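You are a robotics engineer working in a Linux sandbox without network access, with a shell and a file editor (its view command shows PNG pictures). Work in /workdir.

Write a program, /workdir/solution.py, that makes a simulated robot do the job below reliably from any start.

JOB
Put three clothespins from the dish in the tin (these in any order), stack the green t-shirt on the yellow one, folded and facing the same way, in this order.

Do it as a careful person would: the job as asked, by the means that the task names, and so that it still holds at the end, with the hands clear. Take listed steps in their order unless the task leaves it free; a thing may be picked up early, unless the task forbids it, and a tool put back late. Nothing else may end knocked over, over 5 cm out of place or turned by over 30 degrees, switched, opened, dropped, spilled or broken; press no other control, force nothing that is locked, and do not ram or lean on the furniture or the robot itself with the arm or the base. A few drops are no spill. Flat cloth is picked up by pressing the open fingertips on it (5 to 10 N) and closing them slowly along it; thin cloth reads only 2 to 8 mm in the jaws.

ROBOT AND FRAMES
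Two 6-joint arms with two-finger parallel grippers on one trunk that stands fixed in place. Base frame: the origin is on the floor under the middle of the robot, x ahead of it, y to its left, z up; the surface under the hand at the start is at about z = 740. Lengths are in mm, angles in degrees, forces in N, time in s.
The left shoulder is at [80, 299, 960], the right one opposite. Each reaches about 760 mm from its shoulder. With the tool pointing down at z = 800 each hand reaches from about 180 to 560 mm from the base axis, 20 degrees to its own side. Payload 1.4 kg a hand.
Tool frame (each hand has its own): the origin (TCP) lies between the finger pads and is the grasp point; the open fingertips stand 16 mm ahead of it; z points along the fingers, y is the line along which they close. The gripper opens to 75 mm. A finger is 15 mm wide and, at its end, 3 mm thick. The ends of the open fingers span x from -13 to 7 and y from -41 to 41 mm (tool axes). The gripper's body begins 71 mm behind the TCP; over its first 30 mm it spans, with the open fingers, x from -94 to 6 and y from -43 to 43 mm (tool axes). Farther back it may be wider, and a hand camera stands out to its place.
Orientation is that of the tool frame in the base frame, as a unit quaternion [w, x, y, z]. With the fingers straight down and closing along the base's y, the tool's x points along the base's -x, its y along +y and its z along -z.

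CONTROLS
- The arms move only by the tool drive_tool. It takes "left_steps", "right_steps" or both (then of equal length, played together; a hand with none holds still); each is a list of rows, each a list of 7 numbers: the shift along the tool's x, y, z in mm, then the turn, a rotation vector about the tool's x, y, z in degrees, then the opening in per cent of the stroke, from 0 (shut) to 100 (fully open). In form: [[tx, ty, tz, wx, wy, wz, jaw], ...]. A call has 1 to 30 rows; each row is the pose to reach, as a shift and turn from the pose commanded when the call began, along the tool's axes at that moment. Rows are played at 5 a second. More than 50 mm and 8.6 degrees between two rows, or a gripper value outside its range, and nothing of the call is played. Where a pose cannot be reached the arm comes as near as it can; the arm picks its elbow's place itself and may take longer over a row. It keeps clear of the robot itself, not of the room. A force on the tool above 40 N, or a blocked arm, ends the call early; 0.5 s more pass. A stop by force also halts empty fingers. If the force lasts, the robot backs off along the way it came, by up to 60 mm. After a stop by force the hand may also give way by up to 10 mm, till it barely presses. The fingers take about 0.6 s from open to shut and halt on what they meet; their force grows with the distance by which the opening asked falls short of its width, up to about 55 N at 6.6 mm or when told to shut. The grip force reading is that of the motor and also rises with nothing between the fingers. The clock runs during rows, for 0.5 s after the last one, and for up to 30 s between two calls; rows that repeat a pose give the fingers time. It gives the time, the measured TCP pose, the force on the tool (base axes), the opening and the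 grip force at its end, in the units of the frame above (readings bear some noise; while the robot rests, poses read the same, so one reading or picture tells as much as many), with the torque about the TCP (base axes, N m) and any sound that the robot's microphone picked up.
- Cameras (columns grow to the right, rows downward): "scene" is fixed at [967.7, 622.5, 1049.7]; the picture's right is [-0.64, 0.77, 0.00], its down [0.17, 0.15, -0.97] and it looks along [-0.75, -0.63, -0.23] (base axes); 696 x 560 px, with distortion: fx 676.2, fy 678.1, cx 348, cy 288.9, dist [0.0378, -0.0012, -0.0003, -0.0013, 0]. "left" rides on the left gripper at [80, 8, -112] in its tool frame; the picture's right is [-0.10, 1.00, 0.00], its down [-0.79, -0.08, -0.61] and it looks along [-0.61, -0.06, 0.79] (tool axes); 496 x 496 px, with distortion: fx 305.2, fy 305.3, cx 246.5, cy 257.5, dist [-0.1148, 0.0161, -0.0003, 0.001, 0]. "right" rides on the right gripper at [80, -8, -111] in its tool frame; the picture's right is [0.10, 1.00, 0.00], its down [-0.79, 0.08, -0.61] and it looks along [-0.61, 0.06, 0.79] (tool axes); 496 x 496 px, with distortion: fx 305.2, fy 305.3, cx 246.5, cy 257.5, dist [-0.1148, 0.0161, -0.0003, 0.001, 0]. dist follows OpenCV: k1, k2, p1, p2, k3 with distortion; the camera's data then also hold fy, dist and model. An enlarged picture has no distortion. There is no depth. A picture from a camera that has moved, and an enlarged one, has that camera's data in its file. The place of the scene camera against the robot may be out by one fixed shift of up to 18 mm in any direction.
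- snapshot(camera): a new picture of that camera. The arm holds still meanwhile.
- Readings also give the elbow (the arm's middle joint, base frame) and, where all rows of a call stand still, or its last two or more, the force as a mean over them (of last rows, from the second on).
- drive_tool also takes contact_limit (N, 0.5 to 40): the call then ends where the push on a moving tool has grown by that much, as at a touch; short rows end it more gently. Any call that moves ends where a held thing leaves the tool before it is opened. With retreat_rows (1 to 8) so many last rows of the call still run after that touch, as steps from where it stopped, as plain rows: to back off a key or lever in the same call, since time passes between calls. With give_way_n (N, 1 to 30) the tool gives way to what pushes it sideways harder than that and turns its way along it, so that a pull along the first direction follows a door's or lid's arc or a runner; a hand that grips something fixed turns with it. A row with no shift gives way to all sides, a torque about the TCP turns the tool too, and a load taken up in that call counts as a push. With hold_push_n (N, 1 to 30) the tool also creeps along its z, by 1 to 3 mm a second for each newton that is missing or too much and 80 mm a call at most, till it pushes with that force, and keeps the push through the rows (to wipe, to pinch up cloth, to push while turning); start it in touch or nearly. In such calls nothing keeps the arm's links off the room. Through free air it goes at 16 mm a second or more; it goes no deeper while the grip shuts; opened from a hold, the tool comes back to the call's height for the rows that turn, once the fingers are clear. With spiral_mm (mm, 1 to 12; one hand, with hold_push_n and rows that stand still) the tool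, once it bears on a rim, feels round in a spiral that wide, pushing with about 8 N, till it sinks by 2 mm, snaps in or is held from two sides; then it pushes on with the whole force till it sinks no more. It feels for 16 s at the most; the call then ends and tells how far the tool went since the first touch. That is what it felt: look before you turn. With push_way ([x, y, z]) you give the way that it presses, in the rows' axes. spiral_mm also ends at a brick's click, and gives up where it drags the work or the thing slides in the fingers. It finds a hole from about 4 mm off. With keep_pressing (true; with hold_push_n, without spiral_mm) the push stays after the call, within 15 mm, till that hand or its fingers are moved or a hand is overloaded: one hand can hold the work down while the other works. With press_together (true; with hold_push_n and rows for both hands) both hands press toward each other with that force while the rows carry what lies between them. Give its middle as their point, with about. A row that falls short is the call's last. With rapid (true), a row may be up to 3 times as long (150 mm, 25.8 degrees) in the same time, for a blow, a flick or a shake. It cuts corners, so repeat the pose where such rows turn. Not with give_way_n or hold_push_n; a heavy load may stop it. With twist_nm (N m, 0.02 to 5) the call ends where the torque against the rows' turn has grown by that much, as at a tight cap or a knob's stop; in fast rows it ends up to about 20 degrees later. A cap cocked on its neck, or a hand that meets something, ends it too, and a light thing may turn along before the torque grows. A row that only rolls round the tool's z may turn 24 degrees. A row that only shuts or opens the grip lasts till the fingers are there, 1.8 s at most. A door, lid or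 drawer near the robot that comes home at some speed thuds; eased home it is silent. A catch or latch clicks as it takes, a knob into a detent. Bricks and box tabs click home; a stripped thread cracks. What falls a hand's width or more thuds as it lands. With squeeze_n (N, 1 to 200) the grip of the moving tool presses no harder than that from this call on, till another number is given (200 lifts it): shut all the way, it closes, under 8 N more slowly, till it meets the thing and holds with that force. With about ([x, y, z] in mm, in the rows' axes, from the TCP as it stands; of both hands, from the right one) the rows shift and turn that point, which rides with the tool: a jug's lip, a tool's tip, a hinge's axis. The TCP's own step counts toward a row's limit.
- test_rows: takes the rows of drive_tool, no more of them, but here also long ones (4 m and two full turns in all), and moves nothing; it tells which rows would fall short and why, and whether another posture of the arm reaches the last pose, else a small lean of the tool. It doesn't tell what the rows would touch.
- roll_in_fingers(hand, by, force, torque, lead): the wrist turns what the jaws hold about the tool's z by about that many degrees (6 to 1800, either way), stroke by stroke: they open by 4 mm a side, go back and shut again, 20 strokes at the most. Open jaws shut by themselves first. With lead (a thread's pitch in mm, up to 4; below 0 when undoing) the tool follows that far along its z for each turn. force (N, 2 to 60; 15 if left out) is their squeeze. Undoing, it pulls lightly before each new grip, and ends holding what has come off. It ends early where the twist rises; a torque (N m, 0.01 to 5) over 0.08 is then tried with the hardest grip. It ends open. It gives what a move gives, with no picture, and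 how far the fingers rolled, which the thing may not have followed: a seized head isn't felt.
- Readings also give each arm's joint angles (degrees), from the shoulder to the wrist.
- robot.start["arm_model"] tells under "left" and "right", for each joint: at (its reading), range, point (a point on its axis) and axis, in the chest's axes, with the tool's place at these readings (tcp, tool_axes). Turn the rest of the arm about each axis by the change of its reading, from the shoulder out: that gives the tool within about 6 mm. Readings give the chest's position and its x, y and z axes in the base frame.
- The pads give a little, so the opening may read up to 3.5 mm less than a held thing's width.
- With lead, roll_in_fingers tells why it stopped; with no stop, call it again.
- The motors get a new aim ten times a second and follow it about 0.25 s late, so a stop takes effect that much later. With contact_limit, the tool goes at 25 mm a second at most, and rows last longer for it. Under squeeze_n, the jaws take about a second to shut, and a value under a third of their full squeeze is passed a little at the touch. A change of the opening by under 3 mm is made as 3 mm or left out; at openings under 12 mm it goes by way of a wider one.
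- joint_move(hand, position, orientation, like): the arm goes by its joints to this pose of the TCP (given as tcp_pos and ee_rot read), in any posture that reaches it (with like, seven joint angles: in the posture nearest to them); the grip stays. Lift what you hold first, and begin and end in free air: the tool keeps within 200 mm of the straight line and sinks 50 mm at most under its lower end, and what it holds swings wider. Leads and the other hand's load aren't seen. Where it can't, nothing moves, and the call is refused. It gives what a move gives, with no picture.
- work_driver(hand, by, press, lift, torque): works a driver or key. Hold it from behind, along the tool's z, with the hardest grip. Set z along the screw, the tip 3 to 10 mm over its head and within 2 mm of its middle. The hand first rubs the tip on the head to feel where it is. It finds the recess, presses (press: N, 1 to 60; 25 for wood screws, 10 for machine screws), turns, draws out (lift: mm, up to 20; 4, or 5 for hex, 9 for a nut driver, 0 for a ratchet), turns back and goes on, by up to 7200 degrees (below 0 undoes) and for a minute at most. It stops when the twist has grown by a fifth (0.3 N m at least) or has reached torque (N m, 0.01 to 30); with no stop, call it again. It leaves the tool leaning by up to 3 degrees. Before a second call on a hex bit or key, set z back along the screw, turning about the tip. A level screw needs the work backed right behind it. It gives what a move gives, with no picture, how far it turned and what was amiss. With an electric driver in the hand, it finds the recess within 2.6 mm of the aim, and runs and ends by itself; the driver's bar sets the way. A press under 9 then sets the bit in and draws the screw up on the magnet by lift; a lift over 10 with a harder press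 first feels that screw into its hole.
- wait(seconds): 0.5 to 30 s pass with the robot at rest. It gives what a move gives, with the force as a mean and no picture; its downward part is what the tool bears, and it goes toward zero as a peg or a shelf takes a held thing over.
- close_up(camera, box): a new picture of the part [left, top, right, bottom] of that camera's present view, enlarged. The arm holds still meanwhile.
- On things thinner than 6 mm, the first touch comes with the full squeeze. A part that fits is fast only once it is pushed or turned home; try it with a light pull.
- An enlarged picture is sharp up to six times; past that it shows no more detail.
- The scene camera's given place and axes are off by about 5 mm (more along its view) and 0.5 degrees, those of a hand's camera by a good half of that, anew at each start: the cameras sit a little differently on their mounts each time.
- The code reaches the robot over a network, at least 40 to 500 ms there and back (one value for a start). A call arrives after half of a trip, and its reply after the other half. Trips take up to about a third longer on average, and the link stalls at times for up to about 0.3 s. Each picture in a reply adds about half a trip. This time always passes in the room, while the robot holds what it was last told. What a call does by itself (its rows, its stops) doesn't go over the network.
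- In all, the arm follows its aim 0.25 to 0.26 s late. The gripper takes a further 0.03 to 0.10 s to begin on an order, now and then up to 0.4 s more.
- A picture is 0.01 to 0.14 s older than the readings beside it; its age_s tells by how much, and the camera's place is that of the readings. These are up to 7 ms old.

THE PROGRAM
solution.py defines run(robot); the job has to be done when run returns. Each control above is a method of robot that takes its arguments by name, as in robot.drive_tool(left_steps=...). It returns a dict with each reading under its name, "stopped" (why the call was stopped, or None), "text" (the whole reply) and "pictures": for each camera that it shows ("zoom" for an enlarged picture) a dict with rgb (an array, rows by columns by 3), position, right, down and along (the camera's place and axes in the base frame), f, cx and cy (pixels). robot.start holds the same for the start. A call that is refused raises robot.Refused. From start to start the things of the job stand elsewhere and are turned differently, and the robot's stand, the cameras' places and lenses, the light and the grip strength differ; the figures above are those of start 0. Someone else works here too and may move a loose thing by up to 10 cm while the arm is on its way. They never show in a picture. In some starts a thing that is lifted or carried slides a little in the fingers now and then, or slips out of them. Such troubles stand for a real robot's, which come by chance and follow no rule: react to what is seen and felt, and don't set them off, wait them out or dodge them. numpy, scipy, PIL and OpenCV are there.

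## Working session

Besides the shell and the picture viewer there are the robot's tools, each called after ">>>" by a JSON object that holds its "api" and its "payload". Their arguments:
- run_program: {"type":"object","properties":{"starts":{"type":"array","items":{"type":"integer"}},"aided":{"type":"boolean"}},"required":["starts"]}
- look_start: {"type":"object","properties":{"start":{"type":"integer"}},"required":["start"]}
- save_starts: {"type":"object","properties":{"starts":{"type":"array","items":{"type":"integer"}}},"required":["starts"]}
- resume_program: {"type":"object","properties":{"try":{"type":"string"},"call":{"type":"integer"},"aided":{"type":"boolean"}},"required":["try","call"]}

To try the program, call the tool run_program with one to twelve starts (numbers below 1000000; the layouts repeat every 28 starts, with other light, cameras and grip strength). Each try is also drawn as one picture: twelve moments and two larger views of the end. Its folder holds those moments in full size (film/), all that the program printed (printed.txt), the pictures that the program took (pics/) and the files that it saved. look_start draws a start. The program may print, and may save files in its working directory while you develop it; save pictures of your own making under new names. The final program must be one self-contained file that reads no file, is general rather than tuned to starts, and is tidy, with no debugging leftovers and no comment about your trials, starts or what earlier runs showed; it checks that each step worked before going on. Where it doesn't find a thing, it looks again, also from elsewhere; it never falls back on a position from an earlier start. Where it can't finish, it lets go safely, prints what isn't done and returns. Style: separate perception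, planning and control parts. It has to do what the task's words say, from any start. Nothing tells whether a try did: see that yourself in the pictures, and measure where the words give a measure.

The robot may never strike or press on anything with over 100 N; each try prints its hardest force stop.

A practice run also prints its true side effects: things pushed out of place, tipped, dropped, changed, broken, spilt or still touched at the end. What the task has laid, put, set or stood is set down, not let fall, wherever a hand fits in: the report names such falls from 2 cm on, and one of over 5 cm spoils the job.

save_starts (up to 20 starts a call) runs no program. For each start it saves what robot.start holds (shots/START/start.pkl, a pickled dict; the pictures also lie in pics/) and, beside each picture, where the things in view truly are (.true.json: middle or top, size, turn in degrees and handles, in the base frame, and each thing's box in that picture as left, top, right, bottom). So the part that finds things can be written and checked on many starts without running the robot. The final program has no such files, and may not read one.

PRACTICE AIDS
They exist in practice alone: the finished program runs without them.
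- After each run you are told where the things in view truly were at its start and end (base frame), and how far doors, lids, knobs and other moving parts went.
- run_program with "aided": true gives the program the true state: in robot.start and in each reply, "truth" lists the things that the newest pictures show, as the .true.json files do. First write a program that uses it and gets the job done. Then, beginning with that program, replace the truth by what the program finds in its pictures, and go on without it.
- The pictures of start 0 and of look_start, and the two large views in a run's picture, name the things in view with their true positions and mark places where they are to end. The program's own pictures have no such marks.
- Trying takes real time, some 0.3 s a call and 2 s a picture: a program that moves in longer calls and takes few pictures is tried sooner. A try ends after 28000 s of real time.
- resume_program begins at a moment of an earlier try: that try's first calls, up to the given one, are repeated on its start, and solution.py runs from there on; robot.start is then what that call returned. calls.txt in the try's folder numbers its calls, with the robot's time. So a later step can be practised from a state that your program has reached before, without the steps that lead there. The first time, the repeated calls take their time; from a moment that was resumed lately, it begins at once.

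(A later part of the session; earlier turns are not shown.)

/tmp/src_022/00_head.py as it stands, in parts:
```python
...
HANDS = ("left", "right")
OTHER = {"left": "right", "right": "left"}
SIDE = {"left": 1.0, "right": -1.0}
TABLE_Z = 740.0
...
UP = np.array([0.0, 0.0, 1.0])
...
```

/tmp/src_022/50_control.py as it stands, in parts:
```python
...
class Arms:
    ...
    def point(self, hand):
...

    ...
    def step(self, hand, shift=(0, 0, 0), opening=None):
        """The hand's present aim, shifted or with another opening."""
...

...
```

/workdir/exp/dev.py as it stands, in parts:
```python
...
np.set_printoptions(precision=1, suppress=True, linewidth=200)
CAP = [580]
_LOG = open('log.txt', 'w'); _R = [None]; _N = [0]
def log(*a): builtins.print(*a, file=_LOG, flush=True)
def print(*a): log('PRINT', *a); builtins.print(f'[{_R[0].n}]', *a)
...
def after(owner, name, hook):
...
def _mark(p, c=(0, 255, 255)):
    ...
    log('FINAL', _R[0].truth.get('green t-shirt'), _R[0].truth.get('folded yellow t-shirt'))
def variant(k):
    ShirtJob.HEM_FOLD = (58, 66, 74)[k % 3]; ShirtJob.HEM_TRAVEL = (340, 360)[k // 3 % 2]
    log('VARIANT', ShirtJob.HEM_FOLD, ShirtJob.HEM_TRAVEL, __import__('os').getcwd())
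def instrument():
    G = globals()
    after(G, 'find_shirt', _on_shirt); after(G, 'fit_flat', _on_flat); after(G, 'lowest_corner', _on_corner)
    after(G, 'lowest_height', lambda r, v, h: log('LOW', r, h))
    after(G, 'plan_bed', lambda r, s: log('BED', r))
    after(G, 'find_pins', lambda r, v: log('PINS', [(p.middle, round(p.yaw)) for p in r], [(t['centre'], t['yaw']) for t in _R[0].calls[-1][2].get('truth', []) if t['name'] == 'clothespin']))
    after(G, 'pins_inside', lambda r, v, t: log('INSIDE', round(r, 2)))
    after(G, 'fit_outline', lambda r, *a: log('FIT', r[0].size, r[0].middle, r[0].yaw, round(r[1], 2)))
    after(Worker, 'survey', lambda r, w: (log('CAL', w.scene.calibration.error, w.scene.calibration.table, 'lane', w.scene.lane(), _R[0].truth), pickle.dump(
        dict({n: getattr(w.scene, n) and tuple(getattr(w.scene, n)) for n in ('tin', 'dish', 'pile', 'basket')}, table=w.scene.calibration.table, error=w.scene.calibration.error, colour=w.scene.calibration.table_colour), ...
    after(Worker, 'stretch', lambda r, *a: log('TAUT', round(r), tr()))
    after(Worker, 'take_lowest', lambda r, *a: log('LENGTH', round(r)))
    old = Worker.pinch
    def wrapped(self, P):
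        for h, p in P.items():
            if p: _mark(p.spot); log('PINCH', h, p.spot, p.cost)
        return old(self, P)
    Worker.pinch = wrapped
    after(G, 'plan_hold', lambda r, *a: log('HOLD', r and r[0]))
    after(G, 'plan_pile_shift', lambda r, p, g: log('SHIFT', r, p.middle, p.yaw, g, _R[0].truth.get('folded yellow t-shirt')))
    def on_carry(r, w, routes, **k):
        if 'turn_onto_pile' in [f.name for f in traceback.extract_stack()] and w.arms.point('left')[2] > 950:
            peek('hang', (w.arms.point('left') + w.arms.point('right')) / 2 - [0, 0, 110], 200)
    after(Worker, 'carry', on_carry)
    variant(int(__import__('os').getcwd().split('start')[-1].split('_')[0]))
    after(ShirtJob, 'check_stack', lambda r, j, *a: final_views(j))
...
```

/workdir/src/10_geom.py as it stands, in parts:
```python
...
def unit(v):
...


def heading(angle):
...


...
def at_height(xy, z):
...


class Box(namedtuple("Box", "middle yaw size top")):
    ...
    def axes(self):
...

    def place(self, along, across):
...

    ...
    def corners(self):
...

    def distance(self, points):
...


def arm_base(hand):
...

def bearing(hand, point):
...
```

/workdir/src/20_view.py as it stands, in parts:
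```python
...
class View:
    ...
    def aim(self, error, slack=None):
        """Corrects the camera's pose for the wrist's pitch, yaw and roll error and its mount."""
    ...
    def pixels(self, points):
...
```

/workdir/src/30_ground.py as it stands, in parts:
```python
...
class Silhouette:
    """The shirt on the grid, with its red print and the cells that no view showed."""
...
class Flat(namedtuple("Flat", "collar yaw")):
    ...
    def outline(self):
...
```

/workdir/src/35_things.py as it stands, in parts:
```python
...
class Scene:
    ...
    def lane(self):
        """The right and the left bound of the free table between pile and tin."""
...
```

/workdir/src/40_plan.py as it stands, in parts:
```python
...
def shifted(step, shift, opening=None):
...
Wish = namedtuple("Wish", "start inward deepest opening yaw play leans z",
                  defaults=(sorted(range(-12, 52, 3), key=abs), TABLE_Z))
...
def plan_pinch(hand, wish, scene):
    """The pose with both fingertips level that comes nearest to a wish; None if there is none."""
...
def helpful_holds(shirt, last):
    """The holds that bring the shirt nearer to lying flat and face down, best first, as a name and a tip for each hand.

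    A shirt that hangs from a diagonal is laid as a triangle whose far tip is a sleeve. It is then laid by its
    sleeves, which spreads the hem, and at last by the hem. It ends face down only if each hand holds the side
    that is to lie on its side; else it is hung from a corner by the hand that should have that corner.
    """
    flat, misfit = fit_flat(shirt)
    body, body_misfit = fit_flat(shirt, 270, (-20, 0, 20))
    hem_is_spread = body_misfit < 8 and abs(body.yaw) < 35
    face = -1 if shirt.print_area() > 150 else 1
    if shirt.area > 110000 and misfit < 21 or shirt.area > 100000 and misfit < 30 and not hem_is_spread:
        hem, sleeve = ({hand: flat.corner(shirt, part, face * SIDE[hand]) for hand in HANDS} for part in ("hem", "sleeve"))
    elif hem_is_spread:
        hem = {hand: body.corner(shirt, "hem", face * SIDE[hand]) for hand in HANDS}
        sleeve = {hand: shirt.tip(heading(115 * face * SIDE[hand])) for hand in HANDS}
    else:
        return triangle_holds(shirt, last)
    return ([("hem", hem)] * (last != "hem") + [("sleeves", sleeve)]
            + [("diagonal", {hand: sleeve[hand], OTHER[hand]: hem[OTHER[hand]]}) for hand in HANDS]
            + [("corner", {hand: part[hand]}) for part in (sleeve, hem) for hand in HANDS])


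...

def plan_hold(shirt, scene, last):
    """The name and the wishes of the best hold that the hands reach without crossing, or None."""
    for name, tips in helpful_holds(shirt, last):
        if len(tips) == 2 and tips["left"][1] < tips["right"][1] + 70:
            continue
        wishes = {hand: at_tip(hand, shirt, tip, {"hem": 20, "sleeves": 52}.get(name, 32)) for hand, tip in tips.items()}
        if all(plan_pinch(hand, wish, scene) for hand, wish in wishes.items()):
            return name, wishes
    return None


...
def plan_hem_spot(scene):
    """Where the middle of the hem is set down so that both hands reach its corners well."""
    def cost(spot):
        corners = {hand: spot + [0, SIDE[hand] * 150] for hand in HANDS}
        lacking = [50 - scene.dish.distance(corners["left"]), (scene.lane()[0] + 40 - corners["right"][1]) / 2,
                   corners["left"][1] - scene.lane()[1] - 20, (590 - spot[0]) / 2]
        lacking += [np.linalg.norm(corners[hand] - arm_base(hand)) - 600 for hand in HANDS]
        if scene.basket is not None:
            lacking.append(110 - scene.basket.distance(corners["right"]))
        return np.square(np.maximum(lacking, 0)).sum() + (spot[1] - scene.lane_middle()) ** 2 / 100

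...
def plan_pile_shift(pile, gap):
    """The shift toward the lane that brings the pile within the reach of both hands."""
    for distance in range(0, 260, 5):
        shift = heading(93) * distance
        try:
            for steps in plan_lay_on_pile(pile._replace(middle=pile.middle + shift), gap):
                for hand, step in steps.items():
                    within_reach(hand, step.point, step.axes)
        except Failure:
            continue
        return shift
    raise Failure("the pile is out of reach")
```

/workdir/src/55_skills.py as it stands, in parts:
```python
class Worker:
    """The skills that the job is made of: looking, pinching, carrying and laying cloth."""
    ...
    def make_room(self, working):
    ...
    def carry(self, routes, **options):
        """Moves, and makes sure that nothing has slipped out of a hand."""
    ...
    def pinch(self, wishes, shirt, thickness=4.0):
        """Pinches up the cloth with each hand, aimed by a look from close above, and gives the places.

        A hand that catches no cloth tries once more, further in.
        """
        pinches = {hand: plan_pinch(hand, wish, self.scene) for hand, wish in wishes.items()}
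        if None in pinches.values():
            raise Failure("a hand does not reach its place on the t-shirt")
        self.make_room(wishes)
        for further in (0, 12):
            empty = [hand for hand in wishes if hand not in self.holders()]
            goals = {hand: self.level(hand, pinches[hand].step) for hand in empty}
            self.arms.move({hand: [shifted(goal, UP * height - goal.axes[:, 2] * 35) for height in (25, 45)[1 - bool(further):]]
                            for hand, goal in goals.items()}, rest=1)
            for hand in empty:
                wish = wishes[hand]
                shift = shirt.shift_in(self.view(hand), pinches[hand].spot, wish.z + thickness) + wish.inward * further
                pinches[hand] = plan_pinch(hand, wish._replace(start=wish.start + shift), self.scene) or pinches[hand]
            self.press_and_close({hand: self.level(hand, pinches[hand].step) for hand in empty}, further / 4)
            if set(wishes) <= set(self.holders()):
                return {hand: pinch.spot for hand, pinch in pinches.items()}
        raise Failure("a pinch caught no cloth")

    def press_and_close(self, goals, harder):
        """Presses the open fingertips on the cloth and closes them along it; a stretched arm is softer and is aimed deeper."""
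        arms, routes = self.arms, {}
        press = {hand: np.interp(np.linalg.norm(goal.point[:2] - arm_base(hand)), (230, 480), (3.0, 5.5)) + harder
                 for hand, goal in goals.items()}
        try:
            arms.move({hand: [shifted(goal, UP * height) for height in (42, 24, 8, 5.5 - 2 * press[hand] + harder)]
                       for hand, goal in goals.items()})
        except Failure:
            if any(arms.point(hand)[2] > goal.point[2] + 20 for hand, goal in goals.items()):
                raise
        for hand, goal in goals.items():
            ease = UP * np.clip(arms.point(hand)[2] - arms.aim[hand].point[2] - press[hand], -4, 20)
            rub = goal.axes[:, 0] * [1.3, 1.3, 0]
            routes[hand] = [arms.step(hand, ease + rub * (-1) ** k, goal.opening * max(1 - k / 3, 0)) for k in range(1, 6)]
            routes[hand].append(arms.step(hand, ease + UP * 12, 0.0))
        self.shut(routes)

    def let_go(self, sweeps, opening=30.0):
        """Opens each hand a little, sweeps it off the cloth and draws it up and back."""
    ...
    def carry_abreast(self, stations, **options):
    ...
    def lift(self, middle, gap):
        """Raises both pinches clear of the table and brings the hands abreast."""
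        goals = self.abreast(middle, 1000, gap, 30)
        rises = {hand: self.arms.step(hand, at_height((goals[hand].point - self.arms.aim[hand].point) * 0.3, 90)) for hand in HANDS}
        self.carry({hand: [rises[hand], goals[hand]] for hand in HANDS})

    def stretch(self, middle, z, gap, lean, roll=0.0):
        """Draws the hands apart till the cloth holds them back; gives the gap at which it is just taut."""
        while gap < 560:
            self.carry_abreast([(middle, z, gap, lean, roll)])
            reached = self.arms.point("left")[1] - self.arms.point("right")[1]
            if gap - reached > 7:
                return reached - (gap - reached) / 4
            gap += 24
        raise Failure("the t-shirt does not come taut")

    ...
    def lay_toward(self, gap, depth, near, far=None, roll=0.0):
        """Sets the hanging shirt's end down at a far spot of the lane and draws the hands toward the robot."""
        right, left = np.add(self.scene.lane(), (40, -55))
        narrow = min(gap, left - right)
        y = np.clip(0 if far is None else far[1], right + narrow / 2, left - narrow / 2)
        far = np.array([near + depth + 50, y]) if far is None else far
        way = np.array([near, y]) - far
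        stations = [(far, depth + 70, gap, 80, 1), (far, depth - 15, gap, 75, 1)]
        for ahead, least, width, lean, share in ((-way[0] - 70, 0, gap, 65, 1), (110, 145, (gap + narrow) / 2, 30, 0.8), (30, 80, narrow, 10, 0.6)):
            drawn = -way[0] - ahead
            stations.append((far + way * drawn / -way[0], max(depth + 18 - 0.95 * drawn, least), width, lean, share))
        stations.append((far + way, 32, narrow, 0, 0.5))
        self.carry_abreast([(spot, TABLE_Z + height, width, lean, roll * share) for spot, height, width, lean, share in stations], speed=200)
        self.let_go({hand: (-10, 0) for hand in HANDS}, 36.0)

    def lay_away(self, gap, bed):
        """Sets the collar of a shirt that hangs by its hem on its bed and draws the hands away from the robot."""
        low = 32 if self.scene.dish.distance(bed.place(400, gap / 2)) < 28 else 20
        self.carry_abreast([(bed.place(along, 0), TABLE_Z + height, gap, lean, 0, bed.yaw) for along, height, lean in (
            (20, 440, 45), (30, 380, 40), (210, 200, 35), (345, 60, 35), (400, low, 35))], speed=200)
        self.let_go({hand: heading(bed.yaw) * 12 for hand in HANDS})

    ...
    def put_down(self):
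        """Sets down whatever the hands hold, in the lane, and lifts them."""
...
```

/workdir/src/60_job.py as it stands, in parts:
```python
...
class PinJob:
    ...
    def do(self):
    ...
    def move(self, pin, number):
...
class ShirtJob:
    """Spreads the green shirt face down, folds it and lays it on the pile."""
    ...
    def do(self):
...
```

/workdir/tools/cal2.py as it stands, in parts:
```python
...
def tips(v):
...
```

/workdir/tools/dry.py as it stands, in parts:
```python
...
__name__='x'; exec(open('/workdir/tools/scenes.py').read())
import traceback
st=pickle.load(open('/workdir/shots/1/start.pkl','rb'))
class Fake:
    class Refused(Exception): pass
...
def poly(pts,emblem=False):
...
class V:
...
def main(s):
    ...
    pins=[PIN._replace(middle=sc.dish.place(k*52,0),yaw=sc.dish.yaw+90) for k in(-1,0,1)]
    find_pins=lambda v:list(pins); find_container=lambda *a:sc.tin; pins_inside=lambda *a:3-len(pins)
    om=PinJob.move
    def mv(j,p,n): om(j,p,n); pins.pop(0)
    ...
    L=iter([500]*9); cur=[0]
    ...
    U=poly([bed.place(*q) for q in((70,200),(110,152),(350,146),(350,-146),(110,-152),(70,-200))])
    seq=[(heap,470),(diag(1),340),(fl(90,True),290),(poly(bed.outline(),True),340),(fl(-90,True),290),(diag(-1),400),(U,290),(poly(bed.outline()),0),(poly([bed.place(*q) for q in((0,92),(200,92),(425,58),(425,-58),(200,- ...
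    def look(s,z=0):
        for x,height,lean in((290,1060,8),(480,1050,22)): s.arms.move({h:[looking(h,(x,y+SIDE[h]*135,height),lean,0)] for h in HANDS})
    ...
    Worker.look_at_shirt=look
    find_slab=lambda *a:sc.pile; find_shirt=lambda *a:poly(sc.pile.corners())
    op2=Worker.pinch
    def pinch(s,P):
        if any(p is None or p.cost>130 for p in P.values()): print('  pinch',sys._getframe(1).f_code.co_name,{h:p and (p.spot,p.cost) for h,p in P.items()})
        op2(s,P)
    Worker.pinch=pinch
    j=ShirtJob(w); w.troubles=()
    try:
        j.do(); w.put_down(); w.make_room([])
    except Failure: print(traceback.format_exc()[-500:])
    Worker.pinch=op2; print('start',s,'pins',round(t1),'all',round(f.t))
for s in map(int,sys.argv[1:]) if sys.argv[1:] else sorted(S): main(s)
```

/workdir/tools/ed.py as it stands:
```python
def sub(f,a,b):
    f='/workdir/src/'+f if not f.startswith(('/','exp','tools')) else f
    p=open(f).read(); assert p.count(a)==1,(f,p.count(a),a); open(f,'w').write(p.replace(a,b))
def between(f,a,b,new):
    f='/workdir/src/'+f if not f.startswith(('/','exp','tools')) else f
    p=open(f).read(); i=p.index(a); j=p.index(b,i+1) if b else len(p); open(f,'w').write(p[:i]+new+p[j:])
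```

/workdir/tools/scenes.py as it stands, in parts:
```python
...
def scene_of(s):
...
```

```bash
cd /workdir; cat > /tmp/e3.py <<'E'
exec(open('tools/ed.py').read())
f='55_skills.py'
sub(f,'''[shifted(goal, UP * height - goal.axes[:, 2] * 35) for height in (25, 45)[1 - bool(further):]]
                            for hand, goal in goals.items()}, rest=1)''','''[shifted(goal, UP * 45 - goal.axes[:, 2] * 35)] for hand, goal in goals.items()}, rest=1)''')
between(f,'        press = {hand: np.interp','        except Failure:\n            if any','''        depth = {hand: np.interp(np.linalg.norm(goal.point[:2] - arm_base(hand)), (230, 480), (0.5, 5.5)) + harder
                 for hand, goal in goals.items()}
        try:
            arms.move({hand: [shifted(goal, UP * height) for height in (42, 24, 8, -depth[hand])] for hand, goal in goals.items()})
''')
sub(f,'- press[hand], -4, 20)','- max(depth[hand], 3), -4, 20)')
between(f,'        far = np.array([near + depth + 50, y])','        self.let_go({hand: (-10, 0) for hand in HANDS}, 36.0)','''        far_x, far_y = (near + depth + 50, y) if far is None else far
        stations = [(far_x, depth + 70, 80, 0), (far_x, depth - 15, 75, 0), (far_x - 70, depth - 48, 65, 0)]
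        for ahead, least, lean, done in ((110, 145, 30, 0.35), (30, 80, 10, 0.9)):
            stations.append((near + ahead, max(depth + 18 - 0.95 * (far_x - near - ahead), least), lean, done))
        self.carry_abreast([(np.array([x, far_y + (y - far_y) * done]), TABLE_Z + height, gap + (narrow - gap) * done, lean, roll * (1 - done / 2))
                            for x, height, lean, done in stations + [(near, 32, 0, 1)]], speed=200)
''')
f='40_plan.py'
sub(f,'corners["left"][1] - scene.lane()[1] - 20,','corners["left"][1] - scene.lane()[1],')
sub(f,'''        if len(tips) == 2 and tips["left"][1] < tips["right"][1] + 70:
''','''        if len(tips) == 2 and arms_cross(tips):
''')
sub(f,'def plan_hold(','''def arms_cross(tips):
    """Whether one hand would come under or beyond the other arm."""
    return tips["left"][1] < tips["right"][1] + 70 or any(
        np.linalg.norm(np.linspace(arm_base(hand), tips[hand]) - tips[OTHER[hand]], axis=1).min() < 210 for hand in HANDS)


def plan_hold(''')
sub(f,'''    return ([("hem", hem)] * (last != "hem") + [("sleeves", sleeve)]
            + [("diagonal", {hand: sleeve[hand], OTHER[hand]: hem[OTHER[hand]]}) for hand in HANDS]
            + [("corner", {hand: part[hand]}) for part in (sleeve, hem) for hand in HANDS])''','''    return ([("hem", hem)] * (last != "hem") + [("sleeves", sleeve)] * bool(sleeve["left"][1] > sleeve["right"][1] + 200)
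            + [("diagonal", {hand: sleeve[hand], OTHER[hand]: hem[OTHER[hand]]}) for hand in HANDS]
            + [("corner", {hand: part[hand]}) for part in (sleeve, hem) for hand in HANDS])''')
f='exp/dev.py'
between(f,'    old = Worker.pinch','    after(G, \'plan_hold\'','''    def on_shift(r, sil, v, spot, z):
        im = np.ascontiguousarray(v.rgb[..., ::-1]); near = sil.outline[np.linalg.norm(sil.outline - spot, axis=1) < 90][::3]
        for d, c in ((0, (255, 0, 0)), (r, (255, 255, 255))):
            for p in v.pixels(np.column_stack([near + d, np.full(len(near), z)])): cv2.circle(im, tuple(int(x) for x in p), 1, c, -1)
        cv2.drawMarker(im, tuple(int(x) for x in v.pixels(at_height(spot + r, z))), (0, 255, 255), cv2.MARKER_CROSS, 10, 1)
        cv2.imwrite(f'hov{_R[0].n:03d}.jpg', im[::-1, ::-1][130:, 60:-60]); log('HOVER', v.hand, spot, r)
    after(Silhouette, 'shift_in', on_shift)
    old = Worker.press_and_close
    def wrapped(self, goals, harder):
        for h, g in goals.items(): p = (g.point + 16 * g.axes[:, 2])[:2]; _mark(p); log('PINCH', h, p, round(np.degrees(np.arccos(-g.axes[2, 2]))), harder)
        return old(self, goals, harder)
    Worker.press_and_close = wrapped
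''')
between(f,'def variant(k):','def instrument','''def variant(k):
    ShirtJob.SIDE_FOLD = (90, 85)[k % 2]; ShirtJob.HEM_SHORT = (88, 100)[k // 2 % 2]
    log('VARIANT', ShirtJob.SIDE_FOLD, ShirtJob.HEM_SHORT, __import__('os').getcwd())
''')
sub(f,'CAP = [580]','CAP = [640]')
f='tools/dry.py'
sub(f,'import traceback\n','import traceback\nexec(open("/workdir/tools/armpts.py").read())\n')
between(f,'    seq=[(heap,470)','    def look(','''    strip=poly([bed.place(*q) for q in((0,92),(200,92),(425,58),(425,-58),(200,-92),(0,-92))]); hs=plan_hem_spot(sc)
    U=poly([hs+q for q in((-260,200),(-220,152),(0,146),(0,-146),(-220,-152),(-260,-200))]); F=poly(bed.outline())
    seq=[(heap,470),(diag(1),470),(diag(-1),430),(fl(90,True),480),(poly(bed.outline(),True),470),(fl(-90,True),480),(diag(-1),400),(U,290),(F,0),(F,0),(strip,0),(poly(R(0,225,79)),0),(poly(R(0,225,79)),0)]
    Silhouette.shift_in=lambda *a:np.zeros(2)
''')
between(f,'    op2=Worker.pinch','    j=ShirtJob','''    op2=Worker.pinch
    def pinch(s,W,*a):
        P={h:plan_pinch(h,q,sc) for h,q in W.items()}
        if any(p is None or p.cost>110 for p in P.values()): print('  pinch',sys._getframe(1).f_code.co_name,j.holds,{h:p and (p.spot,p.cost) for h,p in P.items()})
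        return op2(s,W,*a)
    Worker.pinch=pinch
''')
sub(f,'find_pins=lambda v:list(pins);','find_slab=lambda *a:None; find_pins=lambda v:list(pins);')
sub(f,"find_shirt=lambda *a:poly(sc.pile.corners())","find_shirt=lambda *a:poly(sc.pile.corners(),True)")
sub(f,"j.do(); w.put_down(); w.make_room([])","oh=j.spread; j.spread=lambda q:(oh(q),H.append(j.holds[-1])); j.do(); w.make_room([])")
sub(f,"j=ShirtJob(w);","j=ShirtJob(w); H=[];")
sub(f,"'all',round(f.t))","'all',round(f.t),H)")
E
python3 /tmp/e3.py; tools/mk.sh exp/dev.py; (timeout 560 python3 tools/dry.py 0 1 2 4 6 9 12 > /tmp/d1.txt 2>&1 & timeout 560 python3 tools/dry.py 15 19 20 23 25 26 27 > /tmp/d2.txt 2>&1; wait); cat /tmp/d1.txt /tmp/d2.txt | grep -v '^stack' | cut -c1-200 | head -120
```

```text
  pinch spread [None, 'corner', 'sleeves', 'diagonal', 'corner', 'diagonal'] {'left': (array([293. ,  78.5]), 20), 'right': (array([ 623.6, -245.8]), 127)}
  arms pinch/press_and_close 157
  arms press_and_close/shut 154
  arms stack/turn_onto_pile 157
start 0 pins 85 all 524 [None, 'corner', 'sleeves', 'diagonal', 'corner', 'diagonal', 'sleeves', 'hem']
  pinch hang_up [None, 'corner', 'sleeves', 'diagonal', 'corner'] {'left': (array([ 353.7, -248.4]), 152)}
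  pinch fold_in [] {'right': (array([ 386. , -227.9]), 128)}
  arms pinch/press_and_close 152
  arms press_and_close/shut 150
  near press_and_close/shut 34
  arms stack/turn_onto_pile 154
start 1 pins 86 all 508 [None, 'corner', 'sleeves', 'diagonal', 'corner', 'corner', 'sleeves', 'hem']
  pinch spread [None, 'corner', 'sleeves'] {'left': (array([320.9, 179.9]), 115), 'right': (array([612., -30.]), 33)}
  pinch spread [None, 'corner', 'sleeves', 'diagonal', 'corner', 'corner', 'sleeves'] {'left': (array([320.9, 179.9]), 115), 'right': (array([612., -30.]), 33)}
  pinch fold_in [] {'left': (array([327.5, 171. ]), 115)}
  hit pinch/pinch {324}
  arms pinch/press_and_close 156
  arms press_and_close/shut 153
  arms stack/turn_onto_pile 156
start 2 pins 83 all 548 [None, 'corner', 'sleeves', 'diagonal', 'corner', 'corner', 'sleeves', 'corner']
  pinch spread [None, 'corner', 'sleeves'] {'left': (array([320.9, 169.9]), 121), 'right': (array([614.2, -81.2]), 27)}
  pinch spread [None, 'corner', 'sleeves', 'diagonal', 'corner', 'corner', 'sleeves'] {'left': (array([320.9, 169.9]), 121), 'right': (array([614.2, -81.2]), 27)}
  near pinch/press_and_close 33
  near press_and_close/shut 32
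  near fold_hem/fold_over 34
  arms pinch/press_and_close 157
  arms press_and_close/shut 154
  arms stack/turn_onto_pile 157
start 4 pins 86 all 543 [None, 'corner', 'sleeves', 'diagonal', 'corner', 'corner', 'sleeves', 'hem']
  hit spread/lift {135}
  hit spread/lift {135}
  arms pinch/press_and_close 156
  arms press_and_close/shut 153
  arms stack/turn_onto_pile 156
  arms stack/turn_onto_pile 160
  arms stack/turn_onto_pile 159
  arms turn_onto_pile/let_go 159
start 6 pins 84 all 509 [None, 'corner', 'sleeves', 'diagonal', 'corner', 'corner', 'sleeves', 'hem']
  hit spread/lift {135}
  hit spread/lift {135}
  hit lay_away/let_go {324}
  hit pinch/pinch {324}
  near pinch/press_and_close 34
  near press_and_close/shut 33
  near fold_hem/fold_over 34
  arms pinch/press_and_close 157
  arms press_and_close/shut 154
  arms stack/turn_onto_pile 157
  arms stack/turn_onto_pile 160
  arms turn_onto_pile/let_go 160
start 9 pins 80 all 522 [None, 'corner', 'sleeves', 'corner', 'corner', 'corner', 'sleeves', 'hem']
  hit spread/lay_away {324}
  hit lay_away/let_go {324}
  arms fold_over/let_go 155
  near fold_over/let_go 31
  arms pinch/press_and_close 156
  arms press_and_close/shut 153
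  arms stack/turn_onto_pile 156
  arms stack/turn_onto_pile 159
  arms stack/turn_onto_pile 156
  arms turn_onto_pile/let_go 156
start 12 pins 83 all 509 [None, 'corner', 'sleeves', 'diagonal', 'corner', 'corner', 'sleeves', 'hem']
  arms fold_over/let_go 149
  near pinch/press_and_close 28
  near press_and_close/shut 26
  near fold_hem/fold_over 28
  arms pinch/press_and_close 137
  near pinch/press_and_close 22
  arms press_and_close/shut 135
  near press_and_close/shut 20
  arms stack/turn_onto_pile 142
  near stack/turn_onto_pile 27
start 15 pins 85 all 547 [None, 'corner', 'sleeves', 'corner', 'corner', 'diagonal', 'sleeves', 'hem']
  pinch fold_in [] {'left': (array([329., 139.]), 113)}
  arms pinch/press_and_close 139
  near pinch/press_and_close 24
  arms press_and_close/shut 137
  near press_and_close/shut 22
  arms stack/turn_onto_pile 144
  near stack/turn_onto_pile 29
start 19 pins 85 all 537 [None, 'corner', 'sleeves', 'diagonal', 'corner', 'corner', 'sleeves', 'hem']
  near pinch/press_and_close 34
  near press_and_close/shut 33
  near fold_hem/fold_over 35
  arms pinch/press_and_close 143
  near pinch/press_and_close 28
  arms press_and_close/shut 140
  near press_and_close/shut 25
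  arms stack/turn_onto_pile 146
  near stack/turn_onto_pile 31
start 20 pins 85 all 529 [None, 'corner', 'sleeves', 'diagonal', 'corner', 'diagonal', 'sleeves', 'hem']
  pinch spread [None, 'corner', 'sleeves'] {'left': (array([320.9, 357.9]), 157), 'right': (array([584.2,  74.8]), 39)}
  pinch spread [None, 'corner', 'sleeves', 'diagonal', 'corner', 'corner', 'sleeves'] {'left': (array([320.9, 357.9]), 157), 'right': (array([584.2,  74.8]), 39)}
  arms pinch/press_and_close 158
  arms press_and_close/shut 155
  arms stack/turn_onto_pile 158
  arms stack/turn_onto_pile 158
  arms turn_onto_pile/let_go 158
start 23 pins 85 all 517 [None, 'corner', 'sleeves', 'diagonal', 'corner', 'corner', 'sleeves', 'hem']
  pinch spread [None, 'corner', 'sleeves', 'diagonal', 'corner', 'diagonal'] {'left': (array([293. , 124.5]), 25), 'right': (array([ 614.5, -188.7]), 203)}
  near pinch/press_and_close 31
  near press_and_close/shut 29
  near fold_hem/fold_over 31
  arms pinch/press_and_close 157
  arms press_and_close/shut 154
  arms stack/turn_onto_pile 157
start 25 pins 83 all 487 [None, 'corner', 'sleeves', 'diagonal', 'corner', 'diagonal', 'sleeves', 'hem']
  arms fold_over/let_go 140
  near pinch/press_and_close 30
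  near press_and_close/shut 28
  near fold_hem/fold_over 30
  arms pinch/press_and_close 144
  near pinch/press_and_close 28
  arms press_and_close/shut 141
  near press_and_close/shut 26
  arms stack/turn_onto_pile 147
  near stack/turn_onto_pile 31
start 26 pins 86 all 548 [None, 'corner', 'sleeves', 'corner', 'corner', 'diagonal', 'sleeves', 'hem']
  pinch hang_up [None, 'corner', 'sleeves', 'diagonal', 'corner'] {'left': (array([ 348.3, -244.2]), 146)}
  pinch fold_in [] {'right': (array([ 379.5, -214.7]), 149)}
```

```bash
cd /workdir; cat > /tmp/e4.py <<'E'
exec(open('tools/ed.py').read())
f='55_skills.py'
sub(f,'''self.arms.move({hand: [shifted(goal, UP * 45 - goal.axes[:, 2] * 35)] for hand, goal in goals.items()}, rest=1)''',
'''self.arms.move({hand: [shifted(goal, UP * height - goal.axes[:, 2] * 35) for height in heights] for hand, goal in goals.items()}, rest=1)''')
sub(f,'for further in (0, 12):','for further, heights in ((0, (115, 45)), (12, (45,))):')
between(f,'        rises = {hand: self.arms.step(hand, at_height((goals','    def stretch','''        ways = {hand: at_height(goals[hand].point - self.arms.aim[hand].point, 0) for hand in HANDS}
        self.carry({hand: [self.arms.step(hand, way * 0.03 + UP * 45), self.arms.step(hand, way * 0.3 + UP * 110), goals[hand]]
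                    for hand, way in ways.items()})

''')
between(f,'        self.carry_abreast([(bed.place(along, 0), TABLE_Z + height, gap, lean, 0, bed.yaw)','        self.let_go({hand: heading(bed.yaw)','''        cramped = self.scene.basket is not None and self.scene.basket.distance(bed.place(330, -gap / 2)) < 100
        self.carry_abreast([(bed.place(along, 0), TABLE_Z + height, gap, lean, -40 * cramped * (along > 100), bed.yaw) for along, height, lean in (
            (20, 440, 45), (30, 380, 40), (210, 200, 35), (345, 60, 35), (400, low, 35))], speed=200)
''')
E
python3 /tmp/e4.py; cat > /tmp/p9.py <<'E'
__name__='x'; exec(open('/workdir/tools/scenes.py').read())
for s in sorted(S):
    sc=scene_of(s); hs=plan_hem_spot(sc); out=[]
    for hand in HANDS:
        row=[]
        for d in ((0,0),(30,0),(-30,0),(0,30),(0,-30),(30,-30)):
            tip=hs+d+[0,SIDE[hand]*150]; inw=unit([-1,-SIDE[hand]]); p=plan_pinch(hand,Wish(tip+inw*16,inw,20,40.,bearing(hand,tip),45),sc); row.append(p and p.cost)
        out.append(row)
    print(s,hs,out,'dish',sc.dish.distance(hs+[0,150]).round(),'basket',sc.basket.distance(hs-[0,150]).round(),flush=True)
E
timeout 560 python3 /tmp/p9.py
```

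```text
0 [570.   11.4] [[12, 18, 6, 9, 12, 18], [12, 18, 6, 15, 12, 18]] dish 70.0 basket 101.0
1 [570.   -6.5] [[12, 18, 6, 79, 15, 21], [12, 18, 6, 15, 9, 15]] dish 42.0 basket 99.0
2 [590.  57.] [[None, None, None, None, 129, None], [21, 27, 15, 24, 18, 24]] dish 0.0 basket 109.0
4 [570.   -3.4] [[12, 18, 6, 75, 15, 21], [12, 18, 6, 15, 9, 15]] dish 40.0 basket 102.0
6 [570.  118.2] [[96, 109, 17, None, 6, 15], [21, 27, 18, 27, 18, 24]] dish 17.0 basket 86.0
9 [530. 101.] [[12, 103, 0, 151, 0, 6], [12, 18, 6, 15, 9, 15]] dish 21.0 basket 92.0
12 [520. 149.] [[0, 3, 25, None, 0, 3], [18, 21, 12, 21, 12, 26]] dish 34.0 basket 76.0
15 [ 520.  -101.7] [[12, 18, 6, 89, 15, 21], [0, 3, 0, 0, 5, 13]] dish 37.0 basket 93.0
19 [560.   17.9] [[9, 15, 3, 6, 12, 18], [12, 18, 6, 15, 9, 15]] dish 72.0 basket 97.0
20 [590.  -28.9] [[18, 24, 12, 15, 21, 27], [15, 21, 9, 15, 12, 18]] dish 66.0 basket 112.0
23 [580. 153.] [[9, 15, 3, None, 9, 15], [27, 33, 24, 33, 24, 35]] dish 28.0 basket 88.0
25 [560.  11.] [[9, 15, 3, 112, 12, 18], [12, 18, 3, 12, 9, 15]] dish 35.0 basket 97.0
26 [580.  -94.1] [[21, 27, 15, 38, 24, 30], [9, 15, 3, 12, 9, 15]] dish 53.0 basket 102.0
27 [540.    2.2] [[6, 12, 0, 93, 9, 15], [6, 12, 0, 9, 3, 9]] dish 39.0 basket 96.0
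```

```bash
cd /workdir && ls && wc -l src/*.py exp/dev.py && cat src/00_head.py src/10_geom.py
```

```text
exp
pics
runs
shots
solution.py
src
start0
tools
v
    29 src/00_head.py
   145 src/10_geom.py
   339 src/20_view.py
   179 src/30_ground.py
   117 src/35_things.py
   243 src/40_plan.py
    75 src/50_control.py
   294 src/55_skills.py
   322 src/60_job.py
   107 src/lib0.py
   133 exp/dev.py
  1983 total
"""Puts three clothespins in the tin, then spreads, folds and stacks the green t-shirt.

Parts: geometry, perception, planning, control, and the job's steps.
Lengths are in mm and angles in degrees, in the robot's base frame.
"""
from collections import namedtuple
from itertools import permutations, product

import cv2
import numpy as np
from scipy.ndimage import map_coordinates
from scipy.optimize import least_squares
from scipy.spatial.transform import Rotation

HANDS = ("left", "right")
OTHER = {"left": "right", "right": "left"}
SIDE = {"left": 1.0, "right": -1.0}
TABLE_Z = 740.0
TIP_AHEAD = 16.0        # fingertips ahead of the TCP
STROKE = 75.0           # widest opening of a gripper
UP = np.array([0.0, 0.0, 1.0])

Step = namedtuple("Step", "point axes opening")


class Failure(Exception):
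    """A step that could not be done."""


# ----------------------------------------------------------------------------
# Geometry
# ----------------------------------------------------------------------------

JOINT_LIMITS = np.array([[-145, 170], [-85, 115], [5, 172], [-86, 86], [5, 175], [-115, 115]])
UPPER_ARM, FOREARM, FOREARM_BEND = 264.0, 252.2, 13.76
WRIST, HAND_LENGTH, HAND_OFFSET = 74.0, 166.3, 44.0
LONGEST_REACH = 506.0   # shoulder to wrist
CAMERA = np.array([80.0, 0.0, -112.0])
TRUNK_FRONT, TRUNK_TOP = 197.0, 886.0   # a hand camera keeps ahead of the one or above the other


def turn(axis, angle):
    c, s = np.cos(np.radians(angle)), np.sin(np.radians(angle))
    if axis == "y":
        return np.array([[c, 0, s], [0, 1, 0], [-s, 0, c]])
    return np.array([[c, -s, 0], [s, c, 0], [0, 0, 1]])


def twist(vector):
    return cv2.Rodrigues(np.radians(np.asarray(vector, float)))[0]


def twist_between(axes, other):
    """The rotation vector, in the first axes, that turns them into the other."""
    return Rotation.from_matrix(axes.T @ other).as_rotvec(degrees=True)


def unit(v):
    v = np.asarray(v, float)
    return v / max(np.linalg.norm(v), 1e-9)


def heading(angle):
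    return np.array([np.cos(np.radians(angle)), np.sin(np.radians(angle))])


def angle_of(v):
    return float(np.degrees(np.arctan2(v[1], v[0])))


def normal_of(v):
    """The vector turned a quarter turn to the left."""
    return np.array([-v[1], v[0]])


def wrap(angle, period=360.0):
    return (angle + period / 2) % period - period / 2


def at_height(xy, z):
    return np.array([xy[0], xy[1], z], float)


class Box(namedtuple("Box", "middle yaw size top")):
    """A thing that stands on the table; its first side lies along yaw."""

    def axes(self):
        return np.array([heading(self.yaw), heading(self.yaw + 90)])

    def place(self, along, across):
        return self.middle + np.array([along, across]) @ self.axes()

    def local(self, points):
        return (np.asarray(points)[..., :2] - self.middle) @ self.axes().T

    def corners(self):
        return self.middle + np.array([[1, 1], [-1, 1], [-1, -1], [1, -1]]) * self.size / 2 @ self.axes()

    def distance(self, points):
        return np.linalg.norm(np.maximum(np.abs(self.local(points)) - np.array(self.size) / 2, 0), axis=-1)


def arm_base(hand):
    return np.array([60.0, 300.0 * SIDE[hand]])


def bearing(hand, point):
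    return angle_of(np.asarray(point)[:2] - arm_base(hand))


def tool_axes(toward, lean=0.0, yaw=None):
    """Fingers down, leaning toward one direction; the camera looks toward yaw."""
    roll = 0.0 if yaw is None else toward - yaw
    return turn("z", toward) @ turn("y", -lean) @ np.diag([-1.0, 1.0, -1.0]) @ turn("z", roll)


def joint_angles(hand, point, axes):
    """The six joint angles of a tool pose, or None beyond the arm's reach."""
    wrist = point - HAND_LENGTH * axes[:, 2] - HAND_OFFSET * axes[:, 0]
    offset = wrist[:2] - arm_base(hand)
    swing = angle_of(offset)
    local = turn("z", -swing) @ axes
    yaw = np.degrees(np.arcsin(np.clip(local[1, 2], -1, 1)))
    pitch = np.degrees(np.arctan2(-local[2, 2], local[0, 2]))
    out, up = np.array([np.linalg.norm(offset) - 20, wrist[2] - 960]) - WRIST * heading(-pitch)
    span = np.hypot(out, up)
    if not 60 < span < LONGEST_REACH:
        return None
    bend = np.arccos((span ** 2 - UPPER_ARM ** 2 - FOREARM ** 2) / (2 * UPPER_ARM * FOREARM))
    shoulder = np.degrees(np.arctan2(out, up) - np.arctan2(
        FOREARM * np.sin(bend), UPPER_ARM + FOREARM * np.cos(bend)))
    elbow = np.degrees(bend) + FOREARM_BEND
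    rest = (turn("y", pitch) @ turn("z", yaw)).T @ local
    roll = np.degrees(np.arctan2(rest[2, 1], rest[1, 1]))
    side = SIDE[hand]
    return np.array([-side * swing, shoulder, elbow, pitch - shoulder - elbow + 90,
                     90 + side * yaw, -side * roll])


def reachable(hand, point, axes, margin=0.0):
    camera = point + axes @ CAMERA
    if camera[0] < TRUNK_FRONT + margin and camera[2] < TRUNK_TOP + margin:
        return False
    q = joint_angles(hand, point, axes)
    return q is not None and bool(np.all((q > JOINT_LIMITS[:, 0] + margin)
                                         & (q < JOINT_LIMITS[:, 1] - margin)))


def within_reach(hand, point, axes):
    """The tool axes, leaned and rolled just enough for the arm to reach the point."""
    toward = turn("z", bearing(hand, point))
    for lean in sorted(range(-60, 126, 2), key=lambda lean: max(lean, -4 * lean)):
        leaned = toward @ turn("y", -lean) @ toward.T @ axes
        q = joint_angles(hand, point, leaned)
        if q is not None:
            excess = q[-1] - np.clip(q[-1], *(JOINT_LIMITS[-1] + [1, -1]))
            leaned = leaned @ turn("z", SIDE[hand] * excess)
            if reachable(hand, point, leaned):
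                return leaned
    raise Failure(f"the {hand} arm does not reach {np.round(point)}")


def tilt_and_roll(hand, start, goal):
    """The tilt about x and y, then the roll, from one step to another, the way round that the wrist can go."""
    local = start.axes.T @ goal.axes
    tilt = unit(np.cross(UP, local[:, 2])) * np.degrees(np.arccos(np.clip(local[2, 2], -1, 1)))
    roll = angle_of((twist(tilt).T @ local)[:, 0])
    joints = [joint_angles(hand, step.point, step.axes) for step in (start, goal)]
    if all(q is not None for q in joints):
        by_wrist = SIDE[hand] * (joints[0][-1] - joints[1][-1])
        roll = by_wrist + wrap(roll - by_wrist)
    return tilt + roll * UP
```

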